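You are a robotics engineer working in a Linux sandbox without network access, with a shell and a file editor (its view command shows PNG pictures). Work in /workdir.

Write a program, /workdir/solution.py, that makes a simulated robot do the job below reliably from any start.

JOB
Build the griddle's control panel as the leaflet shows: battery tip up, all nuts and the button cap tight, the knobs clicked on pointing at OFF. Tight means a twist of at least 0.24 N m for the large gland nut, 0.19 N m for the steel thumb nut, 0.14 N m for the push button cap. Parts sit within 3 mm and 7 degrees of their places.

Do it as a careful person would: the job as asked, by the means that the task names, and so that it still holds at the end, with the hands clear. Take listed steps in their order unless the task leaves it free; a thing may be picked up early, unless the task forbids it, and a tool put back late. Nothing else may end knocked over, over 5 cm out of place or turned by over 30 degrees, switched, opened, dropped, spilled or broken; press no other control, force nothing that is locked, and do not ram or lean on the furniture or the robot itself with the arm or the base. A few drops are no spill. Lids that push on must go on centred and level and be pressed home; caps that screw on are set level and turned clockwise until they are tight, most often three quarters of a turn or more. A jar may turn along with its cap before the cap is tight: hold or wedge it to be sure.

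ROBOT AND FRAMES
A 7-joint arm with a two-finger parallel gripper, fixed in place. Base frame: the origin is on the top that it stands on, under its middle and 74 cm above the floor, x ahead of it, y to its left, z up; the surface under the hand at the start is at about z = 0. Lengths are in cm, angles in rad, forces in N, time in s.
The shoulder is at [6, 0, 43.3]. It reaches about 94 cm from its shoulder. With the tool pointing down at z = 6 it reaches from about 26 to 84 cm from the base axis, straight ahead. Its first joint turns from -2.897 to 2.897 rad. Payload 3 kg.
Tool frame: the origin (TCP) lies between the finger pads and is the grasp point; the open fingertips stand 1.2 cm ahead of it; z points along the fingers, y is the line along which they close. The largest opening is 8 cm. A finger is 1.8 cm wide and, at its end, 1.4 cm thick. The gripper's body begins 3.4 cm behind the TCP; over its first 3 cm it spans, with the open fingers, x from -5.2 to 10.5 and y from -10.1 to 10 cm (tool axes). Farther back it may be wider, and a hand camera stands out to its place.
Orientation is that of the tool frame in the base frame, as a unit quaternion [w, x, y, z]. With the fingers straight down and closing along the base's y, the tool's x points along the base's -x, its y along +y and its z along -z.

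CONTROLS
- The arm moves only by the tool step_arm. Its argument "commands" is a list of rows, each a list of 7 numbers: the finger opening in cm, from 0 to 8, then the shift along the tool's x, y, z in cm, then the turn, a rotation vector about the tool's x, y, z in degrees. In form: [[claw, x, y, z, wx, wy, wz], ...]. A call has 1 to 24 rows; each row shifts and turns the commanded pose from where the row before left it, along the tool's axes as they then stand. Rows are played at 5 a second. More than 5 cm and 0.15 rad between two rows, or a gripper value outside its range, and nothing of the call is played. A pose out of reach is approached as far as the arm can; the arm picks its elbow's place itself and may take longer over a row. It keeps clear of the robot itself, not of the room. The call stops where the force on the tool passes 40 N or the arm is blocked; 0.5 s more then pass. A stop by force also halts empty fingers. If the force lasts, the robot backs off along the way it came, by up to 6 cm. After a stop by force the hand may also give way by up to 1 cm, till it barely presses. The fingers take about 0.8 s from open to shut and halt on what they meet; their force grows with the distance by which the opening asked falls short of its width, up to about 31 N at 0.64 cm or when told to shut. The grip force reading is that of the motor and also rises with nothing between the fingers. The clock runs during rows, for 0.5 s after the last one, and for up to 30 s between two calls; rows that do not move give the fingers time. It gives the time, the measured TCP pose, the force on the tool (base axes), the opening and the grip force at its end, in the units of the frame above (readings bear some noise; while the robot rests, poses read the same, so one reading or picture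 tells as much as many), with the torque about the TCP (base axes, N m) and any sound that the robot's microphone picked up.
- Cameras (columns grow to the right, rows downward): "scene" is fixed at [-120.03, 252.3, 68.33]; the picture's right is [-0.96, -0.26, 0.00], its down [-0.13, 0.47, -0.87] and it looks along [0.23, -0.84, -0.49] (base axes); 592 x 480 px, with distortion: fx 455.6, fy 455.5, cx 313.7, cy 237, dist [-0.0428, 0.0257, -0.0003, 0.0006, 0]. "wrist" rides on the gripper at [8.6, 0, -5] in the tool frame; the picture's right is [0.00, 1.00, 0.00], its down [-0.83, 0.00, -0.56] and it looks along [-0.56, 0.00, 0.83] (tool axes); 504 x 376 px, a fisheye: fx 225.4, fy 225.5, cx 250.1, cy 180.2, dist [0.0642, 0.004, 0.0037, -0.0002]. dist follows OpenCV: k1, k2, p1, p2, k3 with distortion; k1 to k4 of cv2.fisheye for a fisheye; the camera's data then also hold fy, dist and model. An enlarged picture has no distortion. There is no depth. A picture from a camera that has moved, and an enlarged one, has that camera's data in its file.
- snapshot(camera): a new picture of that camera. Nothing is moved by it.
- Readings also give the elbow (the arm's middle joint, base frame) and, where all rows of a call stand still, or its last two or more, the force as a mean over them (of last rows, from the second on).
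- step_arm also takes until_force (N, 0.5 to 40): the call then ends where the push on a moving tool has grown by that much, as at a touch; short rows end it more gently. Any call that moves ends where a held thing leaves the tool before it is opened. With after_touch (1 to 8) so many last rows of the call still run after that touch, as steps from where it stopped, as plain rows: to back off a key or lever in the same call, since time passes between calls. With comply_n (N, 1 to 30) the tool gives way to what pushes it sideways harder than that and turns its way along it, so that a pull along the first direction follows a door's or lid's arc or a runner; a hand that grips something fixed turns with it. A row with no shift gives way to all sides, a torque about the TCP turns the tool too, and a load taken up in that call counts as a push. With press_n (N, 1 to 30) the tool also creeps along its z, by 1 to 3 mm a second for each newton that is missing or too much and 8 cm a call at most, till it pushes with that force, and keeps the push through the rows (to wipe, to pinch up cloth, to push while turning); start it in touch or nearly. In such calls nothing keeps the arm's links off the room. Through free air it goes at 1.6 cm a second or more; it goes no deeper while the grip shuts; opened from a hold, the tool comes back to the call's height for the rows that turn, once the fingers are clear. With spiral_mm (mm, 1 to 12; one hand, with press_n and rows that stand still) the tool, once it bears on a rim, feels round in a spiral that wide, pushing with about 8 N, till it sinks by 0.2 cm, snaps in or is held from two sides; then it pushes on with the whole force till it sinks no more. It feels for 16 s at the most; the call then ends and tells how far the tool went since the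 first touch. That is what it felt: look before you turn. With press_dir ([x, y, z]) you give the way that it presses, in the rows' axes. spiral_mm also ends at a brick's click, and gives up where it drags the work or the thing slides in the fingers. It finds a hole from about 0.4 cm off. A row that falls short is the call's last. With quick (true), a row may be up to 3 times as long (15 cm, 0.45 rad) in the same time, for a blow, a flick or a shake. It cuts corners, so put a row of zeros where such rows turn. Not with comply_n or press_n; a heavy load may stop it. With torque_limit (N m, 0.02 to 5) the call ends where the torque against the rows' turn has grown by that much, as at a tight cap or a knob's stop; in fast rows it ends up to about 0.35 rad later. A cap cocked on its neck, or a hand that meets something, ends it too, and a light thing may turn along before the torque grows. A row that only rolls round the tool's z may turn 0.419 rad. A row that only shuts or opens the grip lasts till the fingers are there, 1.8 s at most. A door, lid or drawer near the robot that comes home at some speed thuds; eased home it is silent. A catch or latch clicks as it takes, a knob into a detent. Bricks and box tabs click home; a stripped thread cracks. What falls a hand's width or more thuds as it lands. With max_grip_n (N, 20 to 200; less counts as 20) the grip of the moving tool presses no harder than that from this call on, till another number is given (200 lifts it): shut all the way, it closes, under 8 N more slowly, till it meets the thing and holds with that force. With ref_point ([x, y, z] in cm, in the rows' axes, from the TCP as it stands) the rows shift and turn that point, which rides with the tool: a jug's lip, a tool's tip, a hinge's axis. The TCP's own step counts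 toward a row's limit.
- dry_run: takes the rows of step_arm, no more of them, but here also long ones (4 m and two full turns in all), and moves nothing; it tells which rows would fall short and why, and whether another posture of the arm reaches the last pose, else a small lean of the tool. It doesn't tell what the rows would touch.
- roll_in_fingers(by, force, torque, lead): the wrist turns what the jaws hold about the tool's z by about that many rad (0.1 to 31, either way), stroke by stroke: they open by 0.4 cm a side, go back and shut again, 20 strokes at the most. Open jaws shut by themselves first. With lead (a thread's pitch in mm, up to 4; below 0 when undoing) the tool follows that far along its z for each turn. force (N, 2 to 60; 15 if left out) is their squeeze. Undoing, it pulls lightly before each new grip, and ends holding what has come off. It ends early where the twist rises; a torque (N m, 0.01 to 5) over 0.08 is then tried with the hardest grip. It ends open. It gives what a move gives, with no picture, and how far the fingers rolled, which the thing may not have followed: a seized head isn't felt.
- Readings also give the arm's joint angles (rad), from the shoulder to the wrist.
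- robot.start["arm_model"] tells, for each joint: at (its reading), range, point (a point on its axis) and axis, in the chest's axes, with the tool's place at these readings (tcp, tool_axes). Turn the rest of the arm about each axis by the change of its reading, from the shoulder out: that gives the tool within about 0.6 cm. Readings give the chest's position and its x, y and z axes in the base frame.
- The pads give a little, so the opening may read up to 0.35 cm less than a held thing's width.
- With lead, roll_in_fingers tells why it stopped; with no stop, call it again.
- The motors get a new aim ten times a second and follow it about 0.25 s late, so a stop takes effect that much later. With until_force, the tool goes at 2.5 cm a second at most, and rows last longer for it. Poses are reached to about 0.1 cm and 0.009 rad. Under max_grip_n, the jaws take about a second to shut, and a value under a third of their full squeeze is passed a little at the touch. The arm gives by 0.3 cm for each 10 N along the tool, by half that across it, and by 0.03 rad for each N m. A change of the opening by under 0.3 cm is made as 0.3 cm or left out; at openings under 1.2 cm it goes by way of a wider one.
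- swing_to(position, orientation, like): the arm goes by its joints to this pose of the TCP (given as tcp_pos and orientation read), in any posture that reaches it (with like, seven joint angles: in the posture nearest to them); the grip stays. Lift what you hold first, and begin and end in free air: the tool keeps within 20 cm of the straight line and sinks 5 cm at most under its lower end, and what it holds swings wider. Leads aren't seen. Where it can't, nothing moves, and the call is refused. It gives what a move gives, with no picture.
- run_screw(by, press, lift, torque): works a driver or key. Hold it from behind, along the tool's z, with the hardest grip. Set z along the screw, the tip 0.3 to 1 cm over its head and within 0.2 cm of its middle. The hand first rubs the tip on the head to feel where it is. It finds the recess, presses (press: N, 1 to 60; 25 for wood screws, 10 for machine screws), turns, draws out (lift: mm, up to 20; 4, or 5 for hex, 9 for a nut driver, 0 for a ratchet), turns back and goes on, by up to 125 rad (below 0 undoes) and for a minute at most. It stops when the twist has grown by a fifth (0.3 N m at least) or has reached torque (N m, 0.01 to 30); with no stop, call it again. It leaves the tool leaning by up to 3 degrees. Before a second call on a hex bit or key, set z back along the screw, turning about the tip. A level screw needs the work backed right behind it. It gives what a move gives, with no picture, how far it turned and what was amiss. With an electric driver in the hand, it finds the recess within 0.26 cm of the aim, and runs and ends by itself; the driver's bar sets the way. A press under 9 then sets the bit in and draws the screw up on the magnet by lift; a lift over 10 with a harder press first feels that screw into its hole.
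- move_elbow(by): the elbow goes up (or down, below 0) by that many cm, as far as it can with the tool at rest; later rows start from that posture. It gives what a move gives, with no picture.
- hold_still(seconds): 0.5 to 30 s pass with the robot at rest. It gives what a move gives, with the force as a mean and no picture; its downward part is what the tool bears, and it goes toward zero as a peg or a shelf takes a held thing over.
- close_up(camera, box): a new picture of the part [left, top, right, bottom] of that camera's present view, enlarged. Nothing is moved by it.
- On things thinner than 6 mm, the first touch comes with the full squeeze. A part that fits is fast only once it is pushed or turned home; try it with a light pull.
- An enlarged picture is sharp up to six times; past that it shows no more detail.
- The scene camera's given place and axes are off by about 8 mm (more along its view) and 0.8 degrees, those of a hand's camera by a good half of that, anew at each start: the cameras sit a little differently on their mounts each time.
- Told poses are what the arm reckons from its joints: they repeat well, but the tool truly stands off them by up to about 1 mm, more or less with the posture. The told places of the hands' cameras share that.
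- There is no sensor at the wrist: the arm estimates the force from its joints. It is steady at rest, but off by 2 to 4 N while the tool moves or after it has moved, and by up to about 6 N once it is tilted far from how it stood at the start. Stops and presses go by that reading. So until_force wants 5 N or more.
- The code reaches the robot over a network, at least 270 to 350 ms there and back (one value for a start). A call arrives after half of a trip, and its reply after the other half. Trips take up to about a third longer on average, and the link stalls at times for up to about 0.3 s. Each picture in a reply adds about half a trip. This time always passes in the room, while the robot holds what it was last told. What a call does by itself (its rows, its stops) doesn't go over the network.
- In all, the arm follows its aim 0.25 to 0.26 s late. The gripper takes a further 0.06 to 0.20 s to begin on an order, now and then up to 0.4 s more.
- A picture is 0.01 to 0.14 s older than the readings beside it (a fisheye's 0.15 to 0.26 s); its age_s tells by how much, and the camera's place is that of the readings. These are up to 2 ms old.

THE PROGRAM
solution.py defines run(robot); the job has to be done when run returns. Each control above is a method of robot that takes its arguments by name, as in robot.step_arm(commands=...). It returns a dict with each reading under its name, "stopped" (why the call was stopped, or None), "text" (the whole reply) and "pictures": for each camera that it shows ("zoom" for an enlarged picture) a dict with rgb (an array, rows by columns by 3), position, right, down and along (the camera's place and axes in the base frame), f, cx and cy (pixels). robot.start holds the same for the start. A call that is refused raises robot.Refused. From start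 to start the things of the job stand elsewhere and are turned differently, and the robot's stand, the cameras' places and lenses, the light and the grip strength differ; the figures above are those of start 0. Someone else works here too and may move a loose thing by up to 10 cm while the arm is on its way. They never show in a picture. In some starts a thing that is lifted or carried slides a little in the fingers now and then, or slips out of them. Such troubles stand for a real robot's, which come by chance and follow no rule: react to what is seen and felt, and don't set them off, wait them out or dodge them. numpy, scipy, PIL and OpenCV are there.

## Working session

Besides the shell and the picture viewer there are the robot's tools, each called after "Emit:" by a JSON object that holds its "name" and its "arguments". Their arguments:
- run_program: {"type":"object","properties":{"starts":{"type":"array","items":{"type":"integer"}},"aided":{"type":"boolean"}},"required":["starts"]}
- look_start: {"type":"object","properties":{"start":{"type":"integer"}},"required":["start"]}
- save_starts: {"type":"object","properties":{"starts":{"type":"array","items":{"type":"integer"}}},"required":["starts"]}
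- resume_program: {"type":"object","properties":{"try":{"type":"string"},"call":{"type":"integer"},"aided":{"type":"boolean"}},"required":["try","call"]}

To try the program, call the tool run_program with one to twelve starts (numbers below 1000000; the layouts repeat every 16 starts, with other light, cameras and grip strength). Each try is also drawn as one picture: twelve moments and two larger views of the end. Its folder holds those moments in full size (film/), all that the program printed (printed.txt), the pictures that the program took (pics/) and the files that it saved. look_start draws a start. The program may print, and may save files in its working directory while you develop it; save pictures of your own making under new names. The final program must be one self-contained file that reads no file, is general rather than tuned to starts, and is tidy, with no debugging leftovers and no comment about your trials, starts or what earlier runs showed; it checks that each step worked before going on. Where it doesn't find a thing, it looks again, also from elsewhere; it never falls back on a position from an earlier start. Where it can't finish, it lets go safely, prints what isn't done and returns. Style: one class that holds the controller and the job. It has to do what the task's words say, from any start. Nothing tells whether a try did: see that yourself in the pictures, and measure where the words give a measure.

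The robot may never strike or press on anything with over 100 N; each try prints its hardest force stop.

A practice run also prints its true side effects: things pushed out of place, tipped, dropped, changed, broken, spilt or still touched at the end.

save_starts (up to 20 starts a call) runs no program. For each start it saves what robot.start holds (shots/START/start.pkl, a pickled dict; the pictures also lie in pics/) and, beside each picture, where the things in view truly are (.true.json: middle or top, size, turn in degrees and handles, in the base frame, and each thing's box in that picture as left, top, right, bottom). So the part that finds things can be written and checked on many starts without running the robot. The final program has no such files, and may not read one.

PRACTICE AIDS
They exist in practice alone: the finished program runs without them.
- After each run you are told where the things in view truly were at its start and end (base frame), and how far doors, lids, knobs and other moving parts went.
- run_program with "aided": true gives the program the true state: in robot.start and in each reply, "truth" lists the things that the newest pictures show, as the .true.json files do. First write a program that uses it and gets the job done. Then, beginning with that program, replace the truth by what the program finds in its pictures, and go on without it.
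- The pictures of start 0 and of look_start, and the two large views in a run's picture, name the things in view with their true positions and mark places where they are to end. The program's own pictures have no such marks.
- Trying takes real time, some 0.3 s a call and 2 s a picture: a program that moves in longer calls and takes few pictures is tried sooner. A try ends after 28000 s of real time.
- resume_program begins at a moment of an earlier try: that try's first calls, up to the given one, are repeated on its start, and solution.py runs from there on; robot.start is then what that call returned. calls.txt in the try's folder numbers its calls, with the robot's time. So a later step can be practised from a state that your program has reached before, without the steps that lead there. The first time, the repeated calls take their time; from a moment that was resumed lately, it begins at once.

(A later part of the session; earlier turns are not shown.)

```bash
cd /workdir; cat src/a_head.py src/a_shapes.py src/a_steps.py src/b_class.py src/c_motion.py
```

```text
"""Builds the griddle's control panel with one arm and its wrist camera.

Lengths are in cm, angles in rad, forces in N and torques in N m. A pose is a pair of
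position and rotation matrix in the base frame.
"""
from collections import namedtuple
from functools import lru_cache
from itertools import product

import cv2
import numpy as np
from scipy.optimize import least_squares
from scipy.spatial.transform import Rotation

UP = np.array([0.0, 0.0, 1.0])
FLAT = np.array([1.0, 1.0, 0.0])
LEVEL = np.eye(3)

# The arm, with all joints at zero: shoulder, then the steps to elbow, wrist and TCP.
SHOULDER = np.array([6.0, 0.0, 43.3])
UPPER_ARM = np.array([8.25, 0.0, 31.6])
FOREARM = np.array([-8.25, 0.0, 38.4])
WRIST_TO_TCP = np.array([-8.8, 0.0, 20.7])
FINGER_TIP = 1.2
SHUT = 0.4

# A solid is a box with rounded sides (a cylinder where it is all rounding), or only its wall.
Solid = namedtuple("Solid", "centre half radius axes wall", defaults=(0.0, LEVEL, np.inf))
STAND = (
    Solid((-5.0, 4.35, 8.35), (19.9, 17.7, 2.0)),
    Solid((0.0, 0.0, 3.0), (0.0, 0.0, 4.0), 13.0),
    Solid((6.0, 0.0, 30.0), (0.0, 0.0, 20.0), 10.2),
)
TABLE = Solid((0.0, 0.0, -50.0), (200.0, 200.0, 50.0))
TABLE_ENDS, TABLE_FRONT = 56.0, -28.0
CLUTTER_TOP = 8.8
CLUTTER = Solid((0.0, 0.0, 0.0), (200.0, 200.0, CLUTTER_TOP))


def rot_z(angle):
    c, s = np.cos(angle), np.sin(angle)
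    o = np.zeros_like(c)
    return np.stack([c, -s, o, s, c, o, o, o, o + 1], -1).reshape(np.shape(angle) + (3, 3))


def rot_y(angle):
    c, s = np.cos(angle), np.sin(angle)
    o = np.zeros_like(c)
    return np.stack([c, o, s, o, o + 1, o, -s, o, c], -1).reshape(np.shape(angle) + (3, 3))


def tool_down(yaw, lean=0.0):
    """Tool axes with the fingers down, the camera looking towards yaw; lean lowers it."""
    return rot_z(yaw) @ rot_y(np.pi - lean)


def unit(v):
    return v / (np.linalg.norm(v, axis=-1, keepdims=True) + 1e-12)


def wrap(angle):
    return (angle + np.pi) % (2 * np.pi) - np.pi


def box_points(low, high, step):
    """Points on the surface of a box."""
    axes = [np.linspace(a, b, int(np.ceil((b - a) / step)) + 1) for a, b in zip(low, high)]
    points = np.stack(np.meshgrid(*axes), -1).reshape(-1, 3)
    return points[np.any(np.isclose(points, low) | np.isclose(points, high), axis=1)]


def distance_to(solid, points):
    """Signed distance of points from a solid."""
    d = np.abs((points - solid.centre) @ solid.axes) - solid.half
    side = np.hypot(np.maximum(d[..., 0], 0), np.maximum(d[..., 1], 0)) - solid.radius
    side = side + np.minimum(np.maximum(d[..., 0], d[..., 1]), 0)
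    side = np.maximum(side, -side - solid.wall)
    return (np.hypot(np.maximum(side, 0), np.maximum(d[..., 2], 0))
            + np.minimum(np.maximum(side, d[..., 2]), 0))


def grid(reach, step):
    """Offsets on a regular grid, within a reach along each axis."""
    axes = [np.arange(-int(r / step), int(r / step) + 1) * step for r in reach]
    return np.stack(np.meshgrid(*axes), -1).reshape(-1, 3)


def heading(vector):
    return np.arctan2(vector[1], vector[0])


def turned_by(rotation_vector):
    return Rotation.from_rotvec(rotation_vector).as_matrix()


def cylinder(foot, radius, height, axes=LEVEL):
    return Solid(foot + axes[:, 2] * height / 2, (0.0, 0.0, height / 2), radius, axes)


def block(thing, low, high):
    """A box given by its corners in the frame of a thing."""
    low, high = np.array(low, float), np.array(high, float)
    return Solid(thing.pos + thing.rot @ (low + high) / 2, (high - low) / 2, 0.0, thing.rot)


# A shape is what the camera looks for: turned profiles at (x, y), and straight edges.
# A profile lists (radius, height) corners and runs round the material.
# What lies under its floor, or behind the profiles of its cover, does not show.
Shape = namedtuple("Shape", "turned edges floor cover", defaults=((), -np.inf, ()))


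def lathe(*profile):
    return Shape(((0.0, 0.0, profile),))


def placed(shape, x, y=0.0, z=0.0):
    """The turned profiles of a shape, shifted."""
    return tuple((a + x, b + y, tuple((r, h + z) for r, h in profile))
                 for a, b, profile in shape.turned)


def lifted(edges, z):
    return tuple(tuple((x, y, h + z) for x, y, h in edge) for edge in edges)


def frame(x0, x1, y0, y1, z0, z1=None):
    """The edges of a rectangle that rises from z0 at y0 to z1 at y1."""
    z1 = z0 if z1 is None else z1
    corners = ((x0, y0, z0), (x1, y0, z0), (x1, y1, z1), (x0, y1, z1))
    return tuple(zip(corners, corners[1:] + corners[:1]))


SPINDLE = lathe((0, 0), (0.77, 0), (0.77, 1.92), (0.7, 2.0), (0.5, 2.0), (0.5, 7.28), (0.39, 7.4),
                (0, 7.4))
BUSH = lathe((0.53, 0), (0.78, 0), (0.78, 1.56), (0.75, 1.6), (0.56, 1.6), (0.53, 1.56))
GLAND_NUT = lathe((1.36, 0), (1.69, 0), (1.69, 1.5), (1.66, 1.74), (1.6, 1.8), (0.6, 1.8),
                  (0.54, 1.74), (0.54, 1.5), (1.36, 1.5))
BATTERY = lathe((0, 0), (0.71, 0), (0.71, 3.6), (0.71, 4.8), (0.6, 4.9), (0.27, 4.9), (0.27, 5.05),
                (0, 5.05))
THUMB_NUT = lathe((0.38, 0), (0.67, 0), (0.72, 0.05), (0.72, 0.5), (1.135, 0.5), (1.185, 0.55),
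                  (1.185, 1.45), (1.135, 1.5), (0.38, 1.5), (0.33, 1.45), (0.33, 0.05))
CAP = lathe((1.25, 0), (1.58, 0), (1.58, 1.5), (1.56, 1.8), (1.46, 1.9), (0.9, 1.9), (0.9, 2.3),
            (0.8, 2.4), (0, 2.4), (0, 1.5), (1.25, 1.5))
BEZEL = lathe((0.66, 0), (0.95, 0), (1.04, 0.09), (1.04, 0.6), (2.09, 0.6), (2.18, 0.69),
              (2.18, 1.42), (2.1, 1.5), (0.65, 1.5), (0.57, 1.42), (0.57, 0.09))
KNOB = lathe((0.55, 0), (1.8, 0), (1.8, 1.3), (1.76, 1.55), (1.67, 1.65), (0, 1.65), (0, 1.25),
             (0.55, 1.25))
POINTER = Shape((), frame(-1.6, -0.2, -0.2, 0.2, 2.78))

VALVE = lathe((0, 1.2), (1.5, 1.2), (1.5, 1.75), (1.27, 1.8), (1.32, 3.6), (1.32, 4.48), (1.2, 4.6),
              (0.93, 4.6), (0.83, 4.5), (0.83, 1.8), (0, 1.8))
TUBE = lathe((0, 1.2), (1.5, 1.2), (1.5, 3.15), (1.2, 3.2), (1.2, 7.5), (1.1, 7.6), (0.86, 7.6),
             (0.76, 7.5), (0.76, 3.0), (0, 3.0))
POST = lathe((0, 1.2), (0.8, 1.2), (0.8, 6.35), (0.75, 6.4), (0.3, 6.4), (0.3, 7.85), (0.18, 8.0),
             (0, 8.0))
VALVE_TOP = 4.6

# Places along the manifold's x axis, which points away from the igniter.
IGNITER, VALVES, POSTS = -7.8, (0.0, 7.2), (-13.5, 13.5)
MANIFOLD = Shape(
    placed(TUBE, IGNITER) + placed(VALVE, VALVES[0]) + placed(VALVE, VALVES[1])
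    + placed(POST, POSTS[0]) + placed(POST, POSTS[1]),
    frame(-15.7, 15.7, -5.4, 5.8, 1.2) + frame(-3.95, 13.1, 3.55, 5.25, 2.4))
FASCIA = Shape(
    tuple((x, 0.0, ((r, 1.4),)) for x, r in (
        (IGNITER, 1.28), (VALVES[0], 1.08), (VALVES[1], 1.08), (POSTS[0], 0.38), (POSTS[1], 0.38))),
    frame(-15.15, 15.15, -2.8, 2.8, 1.4))
TRAY = Shape((), frame(-10.9, 10.9, -13.4, 13.4, 1.4) + frame(-10.6, 10.6, -13.1, 13.1, 1.4))
HOLDERS = Shape(tuple((x, 8.5, ((0.82, 0.4), (1.2, 0.4), (1.2, 1.6), (0.82, 1.6))) for x in (-6.0, 0.0, 6.0)))
LEAFLET = Shape((), frame(-21.0, 21.0, 0.0, 15.4, 0.8, 26.5))

View = namedtuple("View", "rgb log pos axes focal centre dist tool_pos tool_rot width fields")
Sighting = namedtuple("Sighting", "pos rot score")
FAINT_EDGE = 0.04
STANDING, TUMBLED = (0.5, 0.5, 0, 0, 0, 0), (0.5, 0.5, 0.5, 0.2, 0.2, 0.05)

# A tint is a range that brightness, redness or blueness keeps to at a (radius, height) on a
# part. They are logarithms, taken against the trays' cardboard.
Tint = namedtuple("Tint", "radius height channel low high")
BRIGHT, RED, BLUE = range(3)

# A part has a radius where it is held, and heights of the TCP over its foot to hold it at. Its
# tints show where it stands upright, its hues however it lies. Fallen, it is held at its waist.
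Part = namedtuple("Part", "name shape radius height grips waist least_score tints hues")
SPINDLE_PART = Part("valve spindle", SPINDLE, 0.5, 7.4, (6.4,), 4.9, 0.35,
                    (Tint(0.2, 5.5, BLUE, -9, -0.2),),
                    (Tint(0.3, 1.0, BLUE, -9, 0.0), Tint(0.3, 6.0, BLUE, -9, 0.0)))
BUSH_PART = Part("seal bush", BUSH, 0.78, 1.6, (2.2, 2.45), 0.9, 0.5,
                 (Tint(0.66, 1.6, BRIGHT, 0.1, 9), Tint(0.66, 1.6, BLUE, 0.17, 9)),
                 (Tint(0.6, 0.8, BRIGHT, -0.6, 9), Tint(0.6, 0.8, BLUE, 0.1, 9)))
GLAND_PART = Part("gland nut", GLAND_NUT, 1.68, 1.8, (2.25, 2.6), 0.9, 0.68,
                  (Tint(1.1, 1.8, BLUE, -9, 0.18), Tint(0.2, 1.8, BRIGHT, -9, -0.3)),
                  (Tint(1.3, 0.9, BLUE, -9, 0.1),))
BATTERY_PART = Part("battery", BATTERY, 0.71, 5.05, (4.6,), 3.6, 0.33,
                    (Tint(0.7, 2.4, RED, 0.25, 9),),
                    (Tint(0.4, 0.6, RED, 0.25, 9), Tint(0.4, 4.5, RED, -9, 0.1)))
THUMB_PART = Part("thumb nut", THUMB_NUT, 1.17, 1.5, (1.6, 2.3), 1.05, 0.72,
                  (Tint(0.75, 1.5, BLUE, 0.15, 9),), (Tint(0.9, 1.05, BLUE, 0.05, 9),))
CAP_PART = Part("button cap", CAP, 1.58, 2.4, (1.8, 2.3), 0.9, 0.58,
                (Tint(0.5, 2.4, RED, 0.4, 9), Tint(1.25, 1.9, BLUE, 0.1, 9)),
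                (Tint(1.3, 0.9, BRIGHT, -9, -0.2),))
BEZEL_PART = Part("bezel", BEZEL, 2.16, 1.5, (2.0, 2.3), 1.1, 0.55,
                  (Tint(1.4, 1.5, BLUE, 0.1, 9),), (Tint(1.6, 1.1, BLUE, -0.15, 9),))
KNOB_PART = Part("knob", KNOB, 1.79, 2.8, (1.7, 2.3), 0.8, 0.45,
                 (Tint(1.3, 1.65, BRIGHT, -9, -0.2), Tint(1.3, 1.65, BLUE, 0.1, 9)),
                 (Tint(1.4, 0.8, BRIGHT, -9, -0.2), Tint(0.4, 2.2, BRIGHT, -9, -0.2)))
FASCIA_PART = Part("fascia", FASCIA, 2.8, 1.4, (1.45, 1.7, 1.95), 0.7, 0.5, (), ())
TRAY_PARTS = ((GLAND_PART, BUSH_PART, SPINDLE_PART, BATTERY_PART),
              (CAP_PART, BEZEL_PART, THUMB_PART, KNOB_PART))
KEYED = (FASCIA_PART, KNOB_PART)
SLENDER = (SPINDLE_PART, BATTERY_PART)

# Groups of (leans, shifts off the part's middle) for the hand, the plainest first.
GRASPS = (((0.0,), (0.0,)), ((0.0,), (-0.25, 0.25)), ((-0.17, 0.17), (0.0,)),
          ((-0.35, 0.35), (0.0,)), ((-0.55, -0.75), (0.0,)))
FASCIA_GRASPS = (((0.0,), (0.0, -1.5, 1.5, -3.0, 3.0)),)
VIEWPOINTS = ((0.0, 0.0, 0.0), (9.0, 4.0, 0.0), (-4.0, -9.0, 0.0), (-7.0, 7.0, 0.0))

# A step puts a part on the manifold at x. Its foot meets the panel at the height mouth, cannot
# fall off any more under the height caught, and is home at the height seat. A part with a
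# torque is screwed there.
Step = namedtuple("Step", "part x mouth caught seat torque", defaults=(0.0,))
FASCIA_TOP = 6.68
PITCH = 0.14
STEPS = (
    *(Step(SPINDLE_PART, x, VALVE_TOP, 3.0, 1.8) for x in VALVES),
    *(Step(BUSH_PART, x, 9.2, 5.0, 3.8) for x in VALVES),
    *(Step(GLAND_PART, x, 7.7, 4.85, 4.0, 0.24) for x in VALVES),
    Step(BATTERY_PART, IGNITER, 7.6, 5.5, 3.2),
    Step(FASCIA_PART, 0.0, 8.0, 5.7, FASCIA_TOP - 1.4),
    *(Step(THUMB_PART, x, 8.0, 7.7, 6.7, 0.19) for x in POSTS),
    Step(CAP_PART, IGNITER, 8.0, 7.47, 6.9, 0.14),
    *(Step(BEZEL_PART, x, 9.2, 7.0, 6.17) for x in VALVES),
    *(Step(KNOB_PART, x, 9.2, 8.6, 7.95) for x in VALVES),
)

Loose = namedtuple("Loose", "part pos rot")


class Failure(Exception):
    """A step cannot be finished."""


class Slip(Exception):
    """The held part has left the fingers."""


class PanelBuilder:
    """The arm's controller and the job."""

    def __init__(self, robot):
        self.robot = robot
        self.limits = np.array(robot.start["arm_model"]["range"], float)
        self.mount_error, self.joint_error = np.zeros(6), np.zeros(7)
        self.claw, self.held, self.snapped = 8.0, None, False
        self.note(robot.start)
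        self.lens, self.cardboard = self.told_view(robot.start["pictures"]["wrist"]), np.zeros(3)
        self.panel = self.leaflet = self.wall = None
        self.trays, self.loose, self.done = [], [], []
        self.slips, self.tumbled = [], []
        self.panel_top = 8.0
        self.dice, self.variety, self.margin = np.random.default_rng(0), 0.0, 0.05
    # ------------------------------------------------------------------ kinematics

    @staticmethod
    def forward(q):
        """TCP, tool axes, elbow and wrist for joint angles (last axis)."""
        upper = rot_z(q[..., 0]) @ rot_y(q[..., 1]) @ rot_z(q[..., 2])
        fore = upper @ rot_y(q[..., 3])
        hand = fore @ rot_z(q[..., 4]) @ rot_y(q[..., 5])
        elbow = SHOULDER + upper @ UPPER_ARM
        wrist = elbow + fore @ FOREARM
        return wrist + hand @ WRIST_TO_TCP, hand @ rot_z(q[..., 6]), elbow, wrist

    def postures(self, pos, rot):
        """The joint angles that reach a pose with elbow up and wrist clear, sampled along the last joint."""
        q7 = np.linspace(*self.limits[6], 200)
        wrist = pos - rot @ rot_z(-q7) @ WRIST_TO_TCP
        q7 = q7[np.all([distance_to(solid, wrist) > 7.0 for solid in [CLUTTER, *self.leaflet_solids(0.0)]], axis=0)]
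        hand = rot @ rot_z(-q7)
        reach = pos - hand @ WRIST_TO_TCP - SHOULDER
        a, b = np.linalg.norm(UPPER_ARM), np.linalg.norm(FOREARM)
        kink = np.arctan2(UPPER_ARM[0], UPPER_ARM[2]) - np.arctan2(FOREARM[0], FOREARM[2])
        local = np.einsum("nji,nj->ni", hand, reach)
        with np.errstate(invalid="ignore"):
            q4 = np.arccos(((reach ** 2).sum(1) - a * a - b * b) / (2 * a * b)) + kink
            bent = rot_y(-q4) @ UPPER_ARM + FOREARM
            roll = np.arcsin(-local[:, 1] / bent[:, 0])
        found = []
        for q5 in (roll, wrap(np.pi - roll)):
            q6 = wrap(np.arctan2(bent[:, 0] * np.cos(q5), bent[:, 2])
                      - np.arctan2(local[:, 0], local[:, 2]))
            upper = hand @ rot_y(-q6) @ rot_z(-q5) @ rot_y(-q4)
            for s in (1, -1):
                found.append(np.c_[np.arctan2(s * upper[:, 1, 2], s * upper[:, 0, 2]),
                                   s * np.arccos(np.clip(upper[:, 2, 2], -1, 1)),
                                   np.arctan2(s * upper[:, 2, 1], -s * upper[:, 2, 0]),
                                   q4, q5, q6, q7])
        q = np.vstack(found)
        return q[(self.joint_room(q) > 0) & (np.abs(q[:, 2]) < 1.5)]

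    def joint_room(self, q):
        return np.minimum(q - self.limits[:, 0], self.limits[:, 1] - q).min(-1)

    def bearing_of(self, q):
        """Numbers that tell postures apart, also where the first and third joint are in line."""
        return np.c_[self.forward(q)[2] / 20.0, q[:, :1] + q[:, 2:3], q[:, 3:], 0.3 * q[:, :1]]

    def posture_for(self, poses, roll=0.0):
        """The cost and joint angles of the best posture to begin a run of poses in.

        The last joint is to have room for a roll.
        """
        first = self.postures(*poses[0])
        first = first[first[:, 6] + roll < self.limits[6, 1]]
        q, room, strain = first, self.joint_room(first), 0.0
        for pose in poses[1:]:
            options = self.postures(*pose)
            if not len(options) or not len(first):
                return np.inf, None
            gaps = np.linalg.norm(self.bearing_of(q)[:, None] - self.bearing_of(options), axis=2)
            q, strain = options[gaps.argmin(1)], np.maximum(strain, gaps.min(1))
            room = np.minimum(room, self.joint_room(q))
        if not len(first):
            return np.inf, None
        cost = (6.0 * np.maximum(0.3 - room, 0) + 0.4 * np.abs(first[:, 2])
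                + 2.0 * np.maximum(strain - 0.5, 0) + 0.2 * np.abs(first[:, 4])
                + 0.12 * np.linalg.norm(first - self.joints, axis=1))
        cost[(room < 0.04) | (strain > 1.2)] = np.inf
        return cost.min(), first[cost.argmin()]

    # ------------------------------------------------------------------ clearance

    @staticmethod
    def hand_boxes(width):
        """The pads, fingers, body and camera of the hand as boxes in tool axes."""
        h = width / 2
        return np.array([
            ((-0.9, h, -0.7), (0.9, h + 1.5, FINGER_TIP)),
            ((-0.9, -h - 1.5, -0.7), (0.9, -h, FINGER_TIP)),
            ((-1.05, h + 0.8, -3.4), (1.05, h + 2.7, -0.7)),
            ((-1.05, -h - 2.7, -3.4), (1.05, -h - 0.8, -0.7)),
            ((-2.0, -10.3, -6.5), (2.0, 10.3, -3.4)), ((-3.0, -10.3, -11.0), (3.0, 10.3, -6.5)),
            ((-5.2, -1.6, -8.1), (-3.0, 1.6, -4.5)), ((7.6, -1.2, -8.3), (10.9, 1.2, -5.0)),
            ((3.0, -0.5, -9.8), (7.6, 0.5, -7.0))])

    def hand_points(self, width, step):
        """Points on the hand and the wrist, in tool axes."""
        turn = np.arange(0, 2 * np.pi, step / 4.5)
        wrist = [rot_z(turn) @ (4.5, 0.0, z) for z in (-11.0, -15.0, -21.0, -27.0)]
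        return np.vstack([box_points(low, high, step) for low, high in self.hand_boxes(width)] + wrist)

    @staticmethod
    def clearance(pos, rot, points, solids):
        """The least distance between tool-fixed points and solids, for one pose or many."""
        world = np.asarray(pos)[..., None, :] + points @ np.swapaxes(rot, -1, -2)
        flat = world.reshape(-1, 3)
        middle = (flat.min(0) + flat.max(0)) / 2
        spread = np.linalg.norm(flat.max(0) - middle)
        least = np.full(world.shape[:-2], 3.0)
        for solid in solids:
            if distance_to(solid, middle) < spread + 3.0:
                least = np.minimum(least, distance_to(solid, world).min(-1))
        return least

    def air_rooms(self, pos, rot):
        """How far the hand and its load keep from what is on the table, panel, stand and leaflet."""
        points = np.vstack([self.hand_points(self.width, 2.0), self.load_points()])
        panel = [block(self.panel, (-16.0, -3.5, 0), (16.0, 3.5, self.panel_top + 0.5))] if self.panel else []
        return np.array([self.clearance(pos, rot, points, solids)
                         for solids in ([CLUTTER], panel, STAND, self.leaflet_solids(2.2))])

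    def air_room(self, pos, rot):
        return self.air_rooms(pos, rot).min(0)

    def joint_path(self, start, end):
        count = int(np.abs(end - start).max() / 0.06) + 3
        return start + np.linspace(0, 1, count)[:, None] * (end - start)

    def path_is_clear(self, start, end, margins):
        pos, rot, elbow, wrist = self.forward(self.joint_path(start, end))
        if pos[:, 2].min() < min(CLUTTER_TOP + FINGER_TIP, pos[0, 2] - 0.1, pos[-1, 2] - 0.1):
            return False
        if rot[:, 2, 2].max() > max(-0.9, rot[0, 2, 2], rot[-1, 2, 2]) + 0.2:
            return False
        arm = np.vstack([wrist, (2 * wrist + elbow) / 3])
        return (np.all(self.air_rooms(pos, rot).min(1) > margins)
                and all(distance_to(s, arm).min() > 9.0 for s in self.leaflet_solids(0.0)))

    def routes(self, goal):
        """Clear ways to a posture as lists of postures, straight or by way of higher poses."""
        start = self.joints
        at_ends = self.air_rooms(*self.forward(np.array([start, goal]))[:2]).min(1)
        margins = np.minimum((0.3, 0.3, 0.8, 0.8), at_ends - 0.05)
        if self.path_is_clear(start, goal, margins):
            yield [goal]
        for rise in (3.0, 7.0, 13.0, 20.0):
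            for shares in ((0.5,), (0.33, 0.67), (0.0, 0.25, 0.5, 0.75, 1.0)):
                for out in (0.0, -6.0, 6.0):
                    way = [self.raised(start, goal, s, rise, out) for s in shares] + [goal]
                    if all(self.path_is_clear(a, b, margins) for a, b in zip([start] + way, way)):
                        yield way

    def raised(self, start, goal, share, rise, out):
        """A posture part of the way from start to goal, with the TCP moved up and outwards."""
        q = start + share * (goal - start)
        ends, here = self.forward(np.array([start, goal]))[0], self.forward(q)[0]
        aim = here + out * unit((here - SHOULDER) * (1, 1, 0))
        aim[2] = (1 - share) * ends[0, 2] + share * ends[1, 2] + rise
        for _ in range(6):
            pos = self.forward(q + np.vstack([np.zeros(7), 1e-4 * np.eye(7)]))[0]
            slope = (pos[1:] - pos[0]).T / 1e-4
            q = q + slope.T @ np.linalg.solve(slope @ slope.T + 20.0 * np.eye(3), aim - pos[0])
            q = np.clip(q, self.limits[:, 0] + 0.05, self.limits[:, 1] - 0.05)
        return q

    # ------------------------------------------------------------------ motion

    def corrected(self, joints, pos, rot):
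        """Readings of the joints and the tool's pose, by what calibration found out."""
        places, axes, _, _ = self.forward(np.array([joints, joints + self.joint_error]))
        return joints + self.joint_error, pos + places[1] - places[0], axes[1] @ axes[0].T @ rot

    def note(self, reply):
        """Takes over the readings of a reply, and notices when the held part is gone."""
        w, x, y, z = reply["orientation"]
        self.readings = (np.array(reply["joint angles"], float), np.array(reply["tcp_pos"], float),
                         Rotation.from_quat([x, y, z, w]).as_matrix())
        self.joints, self.pos, self.rot = self.corrected(*self.readings)
        self.width = float(reply["width"])
        self.force = np.array(reply["contact_force"], float)
        self.torque = np.array(reply["wrist_torque"], float)
        self.reply = reply
        self.snapped |= "snap" in str(reply.get("heard"))
        if self.held is not None and self.width < SHUT:
            self.lose_track(self.held.part, self.pos)
            raise Slip
        return reply

    def rows(self, poses, step=4.0, turn=0.13):
        """The rows that lead in straight lines through the poses."""
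        rows, (pos, rot) = [], (self.pos, self.rot)
        for goal, goal_rot in poses:
            spin = Rotation.from_matrix(rot.T @ goal_rot).as_rotvec()
            count = int(max(1, np.ceil(np.linalg.norm(goal - pos) / step),
                            np.ceil(np.linalg.norm(spin) / turn)))
            for _ in range(count):
                shift = rot.T @ (goal - pos) / count
                rows.append([float(v) for v in (self.claw, *shift, *np.degrees(spin / count))])
                rot = rot @ Rotation.from_rotvec(spin / count).as_matrix()
            pos, rot = goal, goal_rot
        return rows

    def play(self, rows, **options):
        """Plays rows; tells whether they ran to their end."""
        for i in range(0, len(rows), 24):
            if self.note(self.robot.step_arm(commands=rows[i:i + 24], **options))["stopped"]:
                return False
        return True

    def move(self, pos, rot=None, step=4.0, **options):
        return self.play(self.rows([(pos, self.rot if rot is None else rot)], step), **options)

    def settle(self, pos, rot):
        """Goes to a pose and corrects what the motors leave over."""
        self.move(pos, rot)
        if np.linalg.norm(self.pos - pos) > 0.09:
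            self.move(pos, rot)

    def set_claw(self, width, **options):
        self.claw = float(np.clip(width, 0.0, 8.0))
        self.play([[self.claw, 0, 0, 0, 0, 0, 0]], **options)

    def can_reach(self, poses):
        reply = self.robot.dry_run(commands=self.rows(poses, step=60.0, turn=3.0))
        return not reply.get("would fall short")

    def swing(self, goal, depth=0):
        """Goes by the joints to a posture, in halves where the way bows out."""
        pos = self.forward(self.joint_path(self.joints, goal))[0]
        bow = np.linalg.norm(np.cross(pos - pos[0], unit(pos[-1] - pos[0])), axis=1).max()
        if bow < 12.0 and pos[:, 2].min() > min(pos[0, 2], pos[-1, 2]) - 4.0:
            told = goal - self.joint_error
            place, axes, _, _ = self.forward(told)
            x, y, z, w = Rotation.from_matrix(axes).as_quat().tolist()
            try:
                self.note(self.robot.swing_to(position=place.tolist(), orientation=[w, x, y, z],
                                              like=told.tolist()))
                return np.linalg.norm(self.pos - pos[-1]) < 1.0
            except self.robot.Refused:
                depth += 1
        return (depth < 4 and self.swing((self.joints + goal) / 2, depth + 1)
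                and self.swing(goal, depth + 1))

    def travel(self, goal):
        """Goes through free air to a posture; tells whether it got there."""
        for attempt in range(3):
            ways = self.routes(goal)
            for _ in range(attempt):
                next(ways, None)
            way = next(ways, None)
            if way is None:
                break
            if all(self.swing(q) for q in way):
                return True
        return False

    def go_to_best(self, options):
        """Goes to the first pose of the best of (cost, poses[, roll]) that the arm can follow.

        Gives that option's poses, or None. After mishaps, chance has a say in what is best.
        """
        options = [(cost + self.variety * self.dice.random(), *rest) for cost, *rest in options]
        ranked = []
        for cost, poses, *roll in sorted(options, key=lambda option: option[0]):
            if len(ranked) >= 4 and cost > sorted(r[0] for r in ranked)[3]:
                break
            extra, q = self.posture_for(poses, *roll)
            if np.isfinite(extra):
                ranked.append((cost + extra, q, poses))
        for _, q, poses in sorted(ranked, key=lambda option: option[0])[:6]:
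            if self.travel(q) and (len(poses) == 1 or self.can_reach(poses[1:] + [(poses[0][0], poses[-1][1])])):
                return poses
        return None
```

```bash
cd /workdir; cat src/d_vision.py src/e_world.py
```

```text
    # ------------------------------------------------------------------ pictures

    def told_view(self, picture):
        """A picture with the camera's data as the robot tells them."""
        axes = np.array([picture["right"], picture["down"], picture["along"]], float).T
        rgb = np.asarray(picture["rgb"], np.float32)
        return View(rgb, np.log(rgb + 12.0), np.array(picture["position"], float),
                    Rotation.from_matrix(axes).as_matrix(),
                    np.array([picture["f"], picture.get("fy") or picture["f"]]),
                    np.array([picture["cx"], picture["cy"]]),
                    picture["dist"] if picture.get("model") == "fisheye" else None,
                    self.pos, self.rot, self.width, {})

    def view_at(self, pos, rot):
        """How the camera stands with the tool at a pose, by what calibration found out."""
        carry = rot @ self.lens.tool_rot.T
        eye, axes = pos + carry @ (self.lens.pos - self.lens.tool_pos), carry @ self.lens.axes
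        return self.lens._replace(pos=eye + axes @ self.mount_error[:3], tool_pos=pos, tool_rot=rot,
                                  axes=axes @ turned_by(self.mount_error[3:]))

    def view_from(self, picture):
        here = self.view_at(self.pos, self.rot)
        return self.told_view(picture)._replace(pos=here.pos, axes=here.axes)

    @staticmethod
    def project(view, points):
        ray = (points - view.pos) @ view.axes
        if view.dist is None:
            return view.centre + view.focal * ray[..., :2] / np.maximum(ray[..., 2:], 0.01)
        radius = np.hypot(ray[..., :1], ray[..., 1:2]) + 1e-9
        angle = np.minimum(np.arctan2(radius, ray[..., 2:]), 1.4)
        bent = angle * np.polyval([*view.dist[::-1], 1.0], angle ** 2)
        return view.centre + view.focal * ray[..., :2] * bent / radius

    def in_sight(self, view, points):
        """Which points are in the picture and not behind the hand."""
        pixels = self.project(view, points)
        seen = np.all((pixels > 2) & (pixels < np.array(view.rgb.shape[1::-1]) - 3), axis=-1)
        if view.dist is not None:
            seen &= np.linalg.norm(pixels - view.centre, axis=-1) < 1.1 * view.focal[0]
        eye = (view.pos - view.tool_pos) @ view.tool_rot
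        ray = (points - view.tool_pos) @ view.tool_rot - eye + 1e-9
        for low, high in self.hand_boxes(view.width)[:5]:
            a, b = (low - eye) / ray, (high - eye) / ray
            enter, leave = np.minimum(a, b).max(-1), np.maximum(a, b).min(-1)
            seen &= (enter > leave) | (leave < 0) | (enter > 0.97)
        return seen

    @staticmethod
    def sample(image, pixels):
        flat = pixels.reshape(-1, 2).astype(np.float32)
        rows = np.pad(flat, ((0, 1000 - len(flat) % 1000), (0, 0))).reshape(-1, 1000, 2)
        values = cv2.remap(image, rows, None, cv2.INTER_LINEAR, borderMode=cv2.BORDER_REPLICATE)
        depth = image.shape[2]
        return values.reshape(-1, depth)[:len(flat)].reshape(*pixels.shape[:-1], depth)

    @staticmethod
    def slopes(image, blur):
        smooth = cv2.GaussianBlur(image, (0, 0), blur)
        return [cv2.Sobel(smooth, -1, *order, scale=blur / 8) for order in ((1, 0), (0, 1))]

    def edge_field(self, image, blur):
        """For each pixel, the doubled direction of the edge there, as long as it is distinct."""
        gx, gy = self.slopes(image, blur)
        xx, yy, xy = (gx * gx).sum(-1), (gy * gy).sum(-1), (gx * gy).sum(-1)
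        return np.dstack([xx - yy, 2 * xy]) / (xx + yy + FAINT_EDGE ** 2)[..., None]

    # ------------------------------------------------------------------ outlines

    @staticmethod
    @lru_cache(None)
    def material(profile):
        """A map of a profile's inside, 100 pixels to the cm."""
        inside = np.zeros((1400, 300), np.uint8)
        cv2.fillPoly(inside, [np.round((np.array(profile) + (0, 1)) * 100).astype(np.int32)], 1)
        return cv2.erode(inside, np.ones((3, 3))) > 0

    def outline(self, shape, eye, spacing):
        """Points and tangents on the edges of a shape that show from an eye in its frame."""
        points, tangents = [], []
        for x, y, profile in shape.turned:
            away, facing = np.hypot(eye[0] - x, eye[1] - y), heading(eye - (x, y, 0))
            for (r, z), (next_r, next_z) in zip(profile, profile[1:] + profile[:1]):
                if r > 0:
                    turn = np.linspace(0, 2 * np.pi, int(2 * np.pi * r / spacing) + 3, endpoint=False)
                    points.append(rot_z(turn) @ (r, 0, z) + (x, y, 0))
                    tangents.append(rot_z(turn)[:, :, 1])
                if next_z - z > 0.25 and 0 < r < away:
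                    side = np.linspace((r, 0, z), (next_r, 0, next_z), int((next_z - z) / spacing) + 3)
                    for turn in facing + np.array([1, -1]) * np.arccos(r / away):
                        points.append(side[1:-1] @ rot_z(turn).T + (x, y, 0))
                        tangents.append(np.tile(UP, (len(side) - 2, 1)))
        for start, end in shape.edges:
            along = np.subtract(end, start)
            points.append(np.linspace(start, end, int(np.linalg.norm(along) / spacing) + 3)[1:-1])
            tangents.append(np.tile(unit(along), (len(points[-1]), 1)))
        points, tangents = np.vstack(points), np.vstack(tangents)
        rays = points[:, None] + unit(eye - points)[:, None] * (0.04 * 1.14 ** np.arange(42))[:, None]
        shown = points[:, 2] > shape.floor
        for x, y, profile in shape.turned + shape.cover:
            radius = np.minimum(np.hypot(rays[..., 0] - x, rays[..., 1] - y) * 100 + 0.5, 299)
            height = np.clip(rays[..., 2] * 100 + 100.5, 0, 1399)
            shown &= ~self.material(profile)[height.astype(int), radius.astype(int)].any(1)
        return points[shown], tangents[shown]

    def trace(self, view, shape, pos, rot, gap):
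        """The outline of a thing in a view, a point every gap pixels: points and their normals."""
        eye = view.pos
        spacing = gap * np.linalg.norm(eye - pos) / view.focal[0]
        points, tangents = self.outline(shape, (eye - pos) @ rot, spacing)
        points, tangents = pos + points @ rot.T, tangents @ rot.T
        along = unit(self.project(view, points + 0.01 * tangents) - self.project(view, points))
        return points, along[:, ::-1] * (1, -1)

    def scores(self, views, shape, pos, rot, offsets, blur, gap=5.0, masked=True):
        """How well the pictures' edges follow a thing's outline, for each offset of the thing."""
        total, share = np.zeros(len(offsets)), 0.0
        for view in views:
            if blur not in view.fields:
                view.fields[blur] = self.edge_field(view.log, blur)
            points, normals = self.trace(view, shape, pos, rot, gap)
            seen = self.in_sight(view, points) | (not masked)
            if not seen.any():
                continue
            x, y = normals[seen].T
            field = self.sample(view.fields[blur], self.project(view, points[seen] + offsets[:, None]))
            total += (field[..., 0] @ (x * x - y * y) + field[..., 1] @ (2 * x * y)) / len(seen)
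            share += seen.mean()
        return total / max(share, 0.6)

    def score(self, views, shape, pos, rot):
        return self.scores(views, shape, pos, rot, np.zeros((1, 3)), 1.0, 2.5)[0]

    def nearest_edges(self, view, pixels, normals, reach):
        """How far along its normal each pixel lies from an edge, and how distinct that edge is."""
        if "slopes" not in view.fields:
            view.fields["slopes"] = self.slopes(view.log, 1.0)
        steps = np.arange(-reach - 0.25, reach + 0.3, 0.25)
        places = pixels[:, None] + steps[:, None] * normals[:, None]
        gx, gy = (self.sample(slope, places) for slope in view.fields["slopes"])
        x, y = normals[:, None, :1], normals[:, None, 1:]
        across, along = np.linalg.norm(gx * x + gy * y, axis=-1), np.linalg.norm(gy * x - gx * y, axis=-1)
        peak = across[:, 1:-1]
        is_edge = (peak >= across[:, :-2]) & (peak > across[:, 2:]) & (peak > 2 * along[:, 1:-1])
        distinct = is_edge * peak / (peak + FAINT_EDGE)
        best = (distinct * np.exp(-0.5 * (steps[1:-1] / reach) ** 2)).argmax(1)
        return steps[1:-1][best], distinct[np.arange(len(best)), best]

    def fit(self, views, shape, pos, rot, slack):
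        """Draws a thing's pose onto the edges; slack tells its freedom along and about its axes."""
        change = np.zeros(6)
        for reach in (3.0, 3.0, 2.5, 2.0, 2.0):
            here, axes = pos + rot @ change[:3], rot @ turned_by(change[3:])
            normal, pull, count = np.zeros((6, 6)), np.zeros(6), 0
            for view in views:
                points, normals = self.trace(view, shape, here, axes, 3.0)
                seen = self.in_sight(view, points)
                points, normals = points[seen], normals[seen]
                if not seen.any():
                    continue
                pixels = self.project(view, points)
                miss, distinct = self.nearest_edges(view, pixels, normals, reach)
                moves = [*rot.T, *(np.cross(axis, points - here) for axis in rot.T)]
                slope = np.array([((self.project(view, points + 1e-3 * move) - pixels) * normals).sum(1)
                                  for move in moves]) / 1e-3
                weight = distinct ** 2 / (1 + (2.5 * miss / reach) ** 2)
                normal, pull = normal + slope * weight @ slope.T, pull + slope @ (weight * miss)
                count += len(points)
            prior = (1 + count / 60) / (np.array(slack) + 1e-6) ** 2
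            change += np.linalg.solve(normal + np.diag(prior), pull - prior * change)
        pos, rot = pos + rot @ change[:3], rot @ turned_by(change[3:])
        return Sighting(pos, rot, self.score(views, shape, pos, rot))

    def locate(self, view, shape, pos, rot, reach, slack):
        """Finds a thing within a reach of where it is expected, along its own axes."""
        pixel = np.linalg.norm(view.pos - pos) / view.focal[0]
        blur = float(np.clip(round(max(reach) / pixel / 25), 2, 4))
        for blur, reach in ((blur, reach), (1.0, np.minimum(reach, 2 * blur * pixel))):
            offsets = grid(reach, 1.3 * blur * pixel) @ rot.T
            pos = pos + offsets[self.scores([view], shape, pos, rot, offsets, blur).argmax()]
        return self.fit([view], shape, pos, rot, slack)

    def hunt(self, views, shape, middle, reach, yaws, cell=0.5):
        """The best pose for a large thing on the table, by its level edges."""
        points, tangents = self.outline(shape, np.array([0.0, 0.0, 500.0]), 1.0)
        level = np.abs(tangents[:, 2]) < 0.1
        points, tangents = points[level], tangents[level]
        margin, half = int(np.hypot(*points[:, :2].T).max() / cell) + 2, int(reach / cell)
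        size = 2 * (margin + half) + 1
        plane = (grid((margin + half + 0.5, margin + half + 0.5, 0), 1) * cell + middle * FLAT)
        plane = plane.reshape(size, size, 3)
        fields = {}
        for z in np.unique(points[:, 2].round()):
            height = points[points[:, 2].round() == z, 2].mean()
            total, seen = np.zeros((size, size, 2), np.float32), np.zeros((size, size, 1), np.float32)
            for view in views:
                shown = self.in_sight(view, plane + height * UP)[..., None]
                smooth = cv2.GaussianBlur(view.log, (0, 0), 0.8)
                top_view = self.sample(smooth, self.project(view, plane + height * UP))
                total, seen = total + shown * self.edge_field(top_view, 1.0), seen + shown
            fields[z] = np.moveaxis(total / np.maximum(seen, 1), 2, 0).copy()
        best, best_yaw = np.full((2 * half + 1,) * 2, -np.inf, np.float32), np.zeros((2 * half + 1,) * 2)
        for yaw in yaws:
            total = np.zeros_like(best)
            for point, tangent in zip(points @ rot_z(yaw).T, tangents @ rot_z(yaw).T):
                column, row = np.round(point[:2] / cell).astype(int) + margin
                field = fields[point[2].round()][:, row:row + len(best), column:column + len(best)]
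                doubled = 2 * heading(tangent)
                total -= float(np.cos(doubled)) * field[0] + float(np.sin(doubled)) * field[1]
            best_yaw[total > best] = yaw
            best = np.maximum(best, total)
        found = []
        for _ in range(5):
            row, column = np.unravel_index(best.argmax(), best.shape)
            pos, rot = plane[row + margin, column + margin], rot_z(best_yaw[row, column])
            offsets = grid((2.5, 0, 0), 0.25) @ rot.T
            pos = pos + offsets[self.scores(views, shape, pos, rot, offsets, 1.0).argmax()]
            pos, rot, _ = self.fit(views, shape, pos, rot, (3, 3, 0, 0, 0, 0.2))
            marks = [self.locate(view, shape, pos, rot, (1.5, 1.5, 0), (1, 1, 0, 0, 0, 0.03)).score
                     for view in views if self.in_sight(view, pos[None])[0]]
            found.append(Sighting(pos, rot, np.mean(sorted(marks)[-2:] or [0.0])))
            cv2.circle(best, (int(column), int(row)), 6, -np.inf, -1)
        return max(found, key=lambda sighting: sighting.score)

    def on_floor(self, place):
        """The point on the table, or on a tray's floor, under a place."""
        inside = any(np.all(np.abs((place - tray.pos) @ tray.rot)[:2] < (10.75, 13.25))
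                     for tray in self.trays)
        return place * FLAT + (0.4 if inside else 0.0) * UP

    # ------------------------------------------------------------------ what stands where

    def leaflet_solids(self, margin):
        """The leaflet on its stand, and the wall behind it."""
        if self.leaflet is None:
            return []
        pos, rot, _ = self.leaflet
        board = Solid(pos + rot @ (0.0, 7.95, 13.5), np.add((21.0, 0.3, 15.5), margin), 0.0,
                      rot @ turned_by((-0.54, 0.0, 0.0)))
        return [board, block(self.leaflet, (-21 - margin, 8, 0), (21 + margin, 40, 14)),
                block(self.leaflet, (-21 - margin, 15, 0), (21 + margin, 40, 26.5)), self.wall]

    def on_panel(self, x, z=0.0):
        return self.panel.pos + self.panel.rot @ (x, 0.0, z)

    def floors(self):
        """The flat things that a part may rest on."""
        solids = [TABLE, block(self.panel, (-15.8, -5.5, -5.0), (15.8, 5.9, 1.2))]
        solids += [block(tray, (-10.9, -13.4, -5.0), (10.9, 13.4, 0.4)) for tray in self.trays]
        return solids + [block(self.panel, (-15.2, -2.85, step.seat), (15.2, 2.85, FASCIA_TOP))
                         for step in self.fitted(FASCIA_PART)]

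    def panel_solids(self, but_at=None):
        """What stands on the manifold's plate, but for the round things at one place."""
        solids = [block(self.panel, (-4.0, 3.4, 0), (16.4, 5.3, 3.3))]
        solids += [block(self.panel, (x - 0.5, -3.5, 2.0), (x + 0.5, 3.5, 3.1)) for x in VALVES]
        rounds = [(IGNITER, 0.0, 1.2, 7.6)] + [(x, 0.0, 1.35, 4.6) for x in VALVES]
        rounds += [(x, 0.0, *size) for x in POSTS for size in ((0.8, 6.4), (0.3, 8.0))]
        rounds += [(step.x, step.seat, step.part.radius, step.part.height)
                   for step in self.done if step.part is not FASCIA_PART]
        return solids + [cylinder(self.on_panel(x, z), radius, height)
                         for x, z, radius, height in rounds if x != but_at]

    def part_solid(self, thing):
        if thing.part is FASCIA_PART:
            return block(thing, (-15.15, -2.8, 0), (15.15, 2.8, 1.4))
        return cylinder(thing.pos, thing.part.radius, thing.part.height, thing.rot)

    def obstacles(self, but=None, but_at=None):
        solids = [*self.floors(), *STAND, *self.leaflet_solids(0.3), *self.panel_solids(but_at)]
        solids += [block(tray, (-10.9, -13.4, 0), (10.9, 13.4, 1.4))._replace(wall=0.3) for tray in self.trays]
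        solids += [cylinder(self.trays[0].pos + self.trays[0].rot @ (x, y, 0.0), 1.2, 1.6)._replace(wall=0.38)
                   for x, y, _ in HOLDERS.turned]
        return solids + [self.part_solid(thing) for thing in self.loose if thing is not but]

    def load_points(self):
        """Points round the held part, in tool axes."""
        if self.held is None:
            return np.zeros((1, 3))
        solid = self.part_solid(self.held)
        half = np.add(solid.half, (solid.radius, solid.radius, 0.0))
        return solid.centre + box_points(-half, half, 1.5) @ solid.axes.T

    def hand_room(self, pos, rot, width, solids):
        """The clearance of the hand at poses; its body, which is known less well, counts as larger."""
        fingers = np.vstack([box_points(*box, 0.45) for box in self.hand_boxes(width)[:4]])
        body = self.hand_points(width, 1.0)
        return np.minimum(self.clearance(pos, rot, fingers, solids),
                          self.clearance(pos, rot, body[body[:, 2] < -3.3], solids) - 0.1)

    def screens(self):
        """The large things that may hide a part."""
        return [*STAND, *self.leaflet_solids(0.0), *self.panel_solids(), *self.floors()[4:]]

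    @staticmethod
    def is_hidden(eye, points, solids, margin=0.4):
        """Whether something stands between an eye and a point, or each of many."""
        lines = np.linspace(eye + 0 * points, points + 1.5 * unit(eye - points), 40)
        return np.any([distance_to(solid, lines).min(0) < margin for solid in solids], axis=0)

    @staticmethod
    def stands(thing):
        return thing.rot[2, 2] > 0.985

    def lose_track(self, part, place):
        """Notes that a part, which the hand does not hold, is near a place and may lie in any way."""
        self.slips.append(place)
        self.tumbled.append(part)
        self.held = None

    def fitted(self, part):
        return [step for step in self.done if step.part is part]

    def station(self, x):
        """The shape of what stands on the manifold at x, in a frame of its own."""
        turned = placed(TUBE if x == IGNITER else VALVE if x in VALVES else POST, 0.0)
        for step in self.done:
            if step.x == x and step.part is not FASCIA_PART:
                turned += placed(step.part.shape, 0.0, 0.0, step.seat)
        return Shape(turned, (), FASCIA_TOP - 0.02 if self.fitted(FASCIA_PART) else -np.inf)

    def assembly(self):
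        """The shape of the manifold with all that is fitted to it."""
        turned = sum((placed(self.station(x), x) for x in (IGNITER, *VALVES, *POSTS)), ())
        if self.fitted(FASCIA_PART):
            return Shape(turned, lifted(FASCIA.edges, FASCIA_TOP - 1.4), FASCIA_TOP - 0.02)
        return Shape(turned, MANIFOLD.edges)
```

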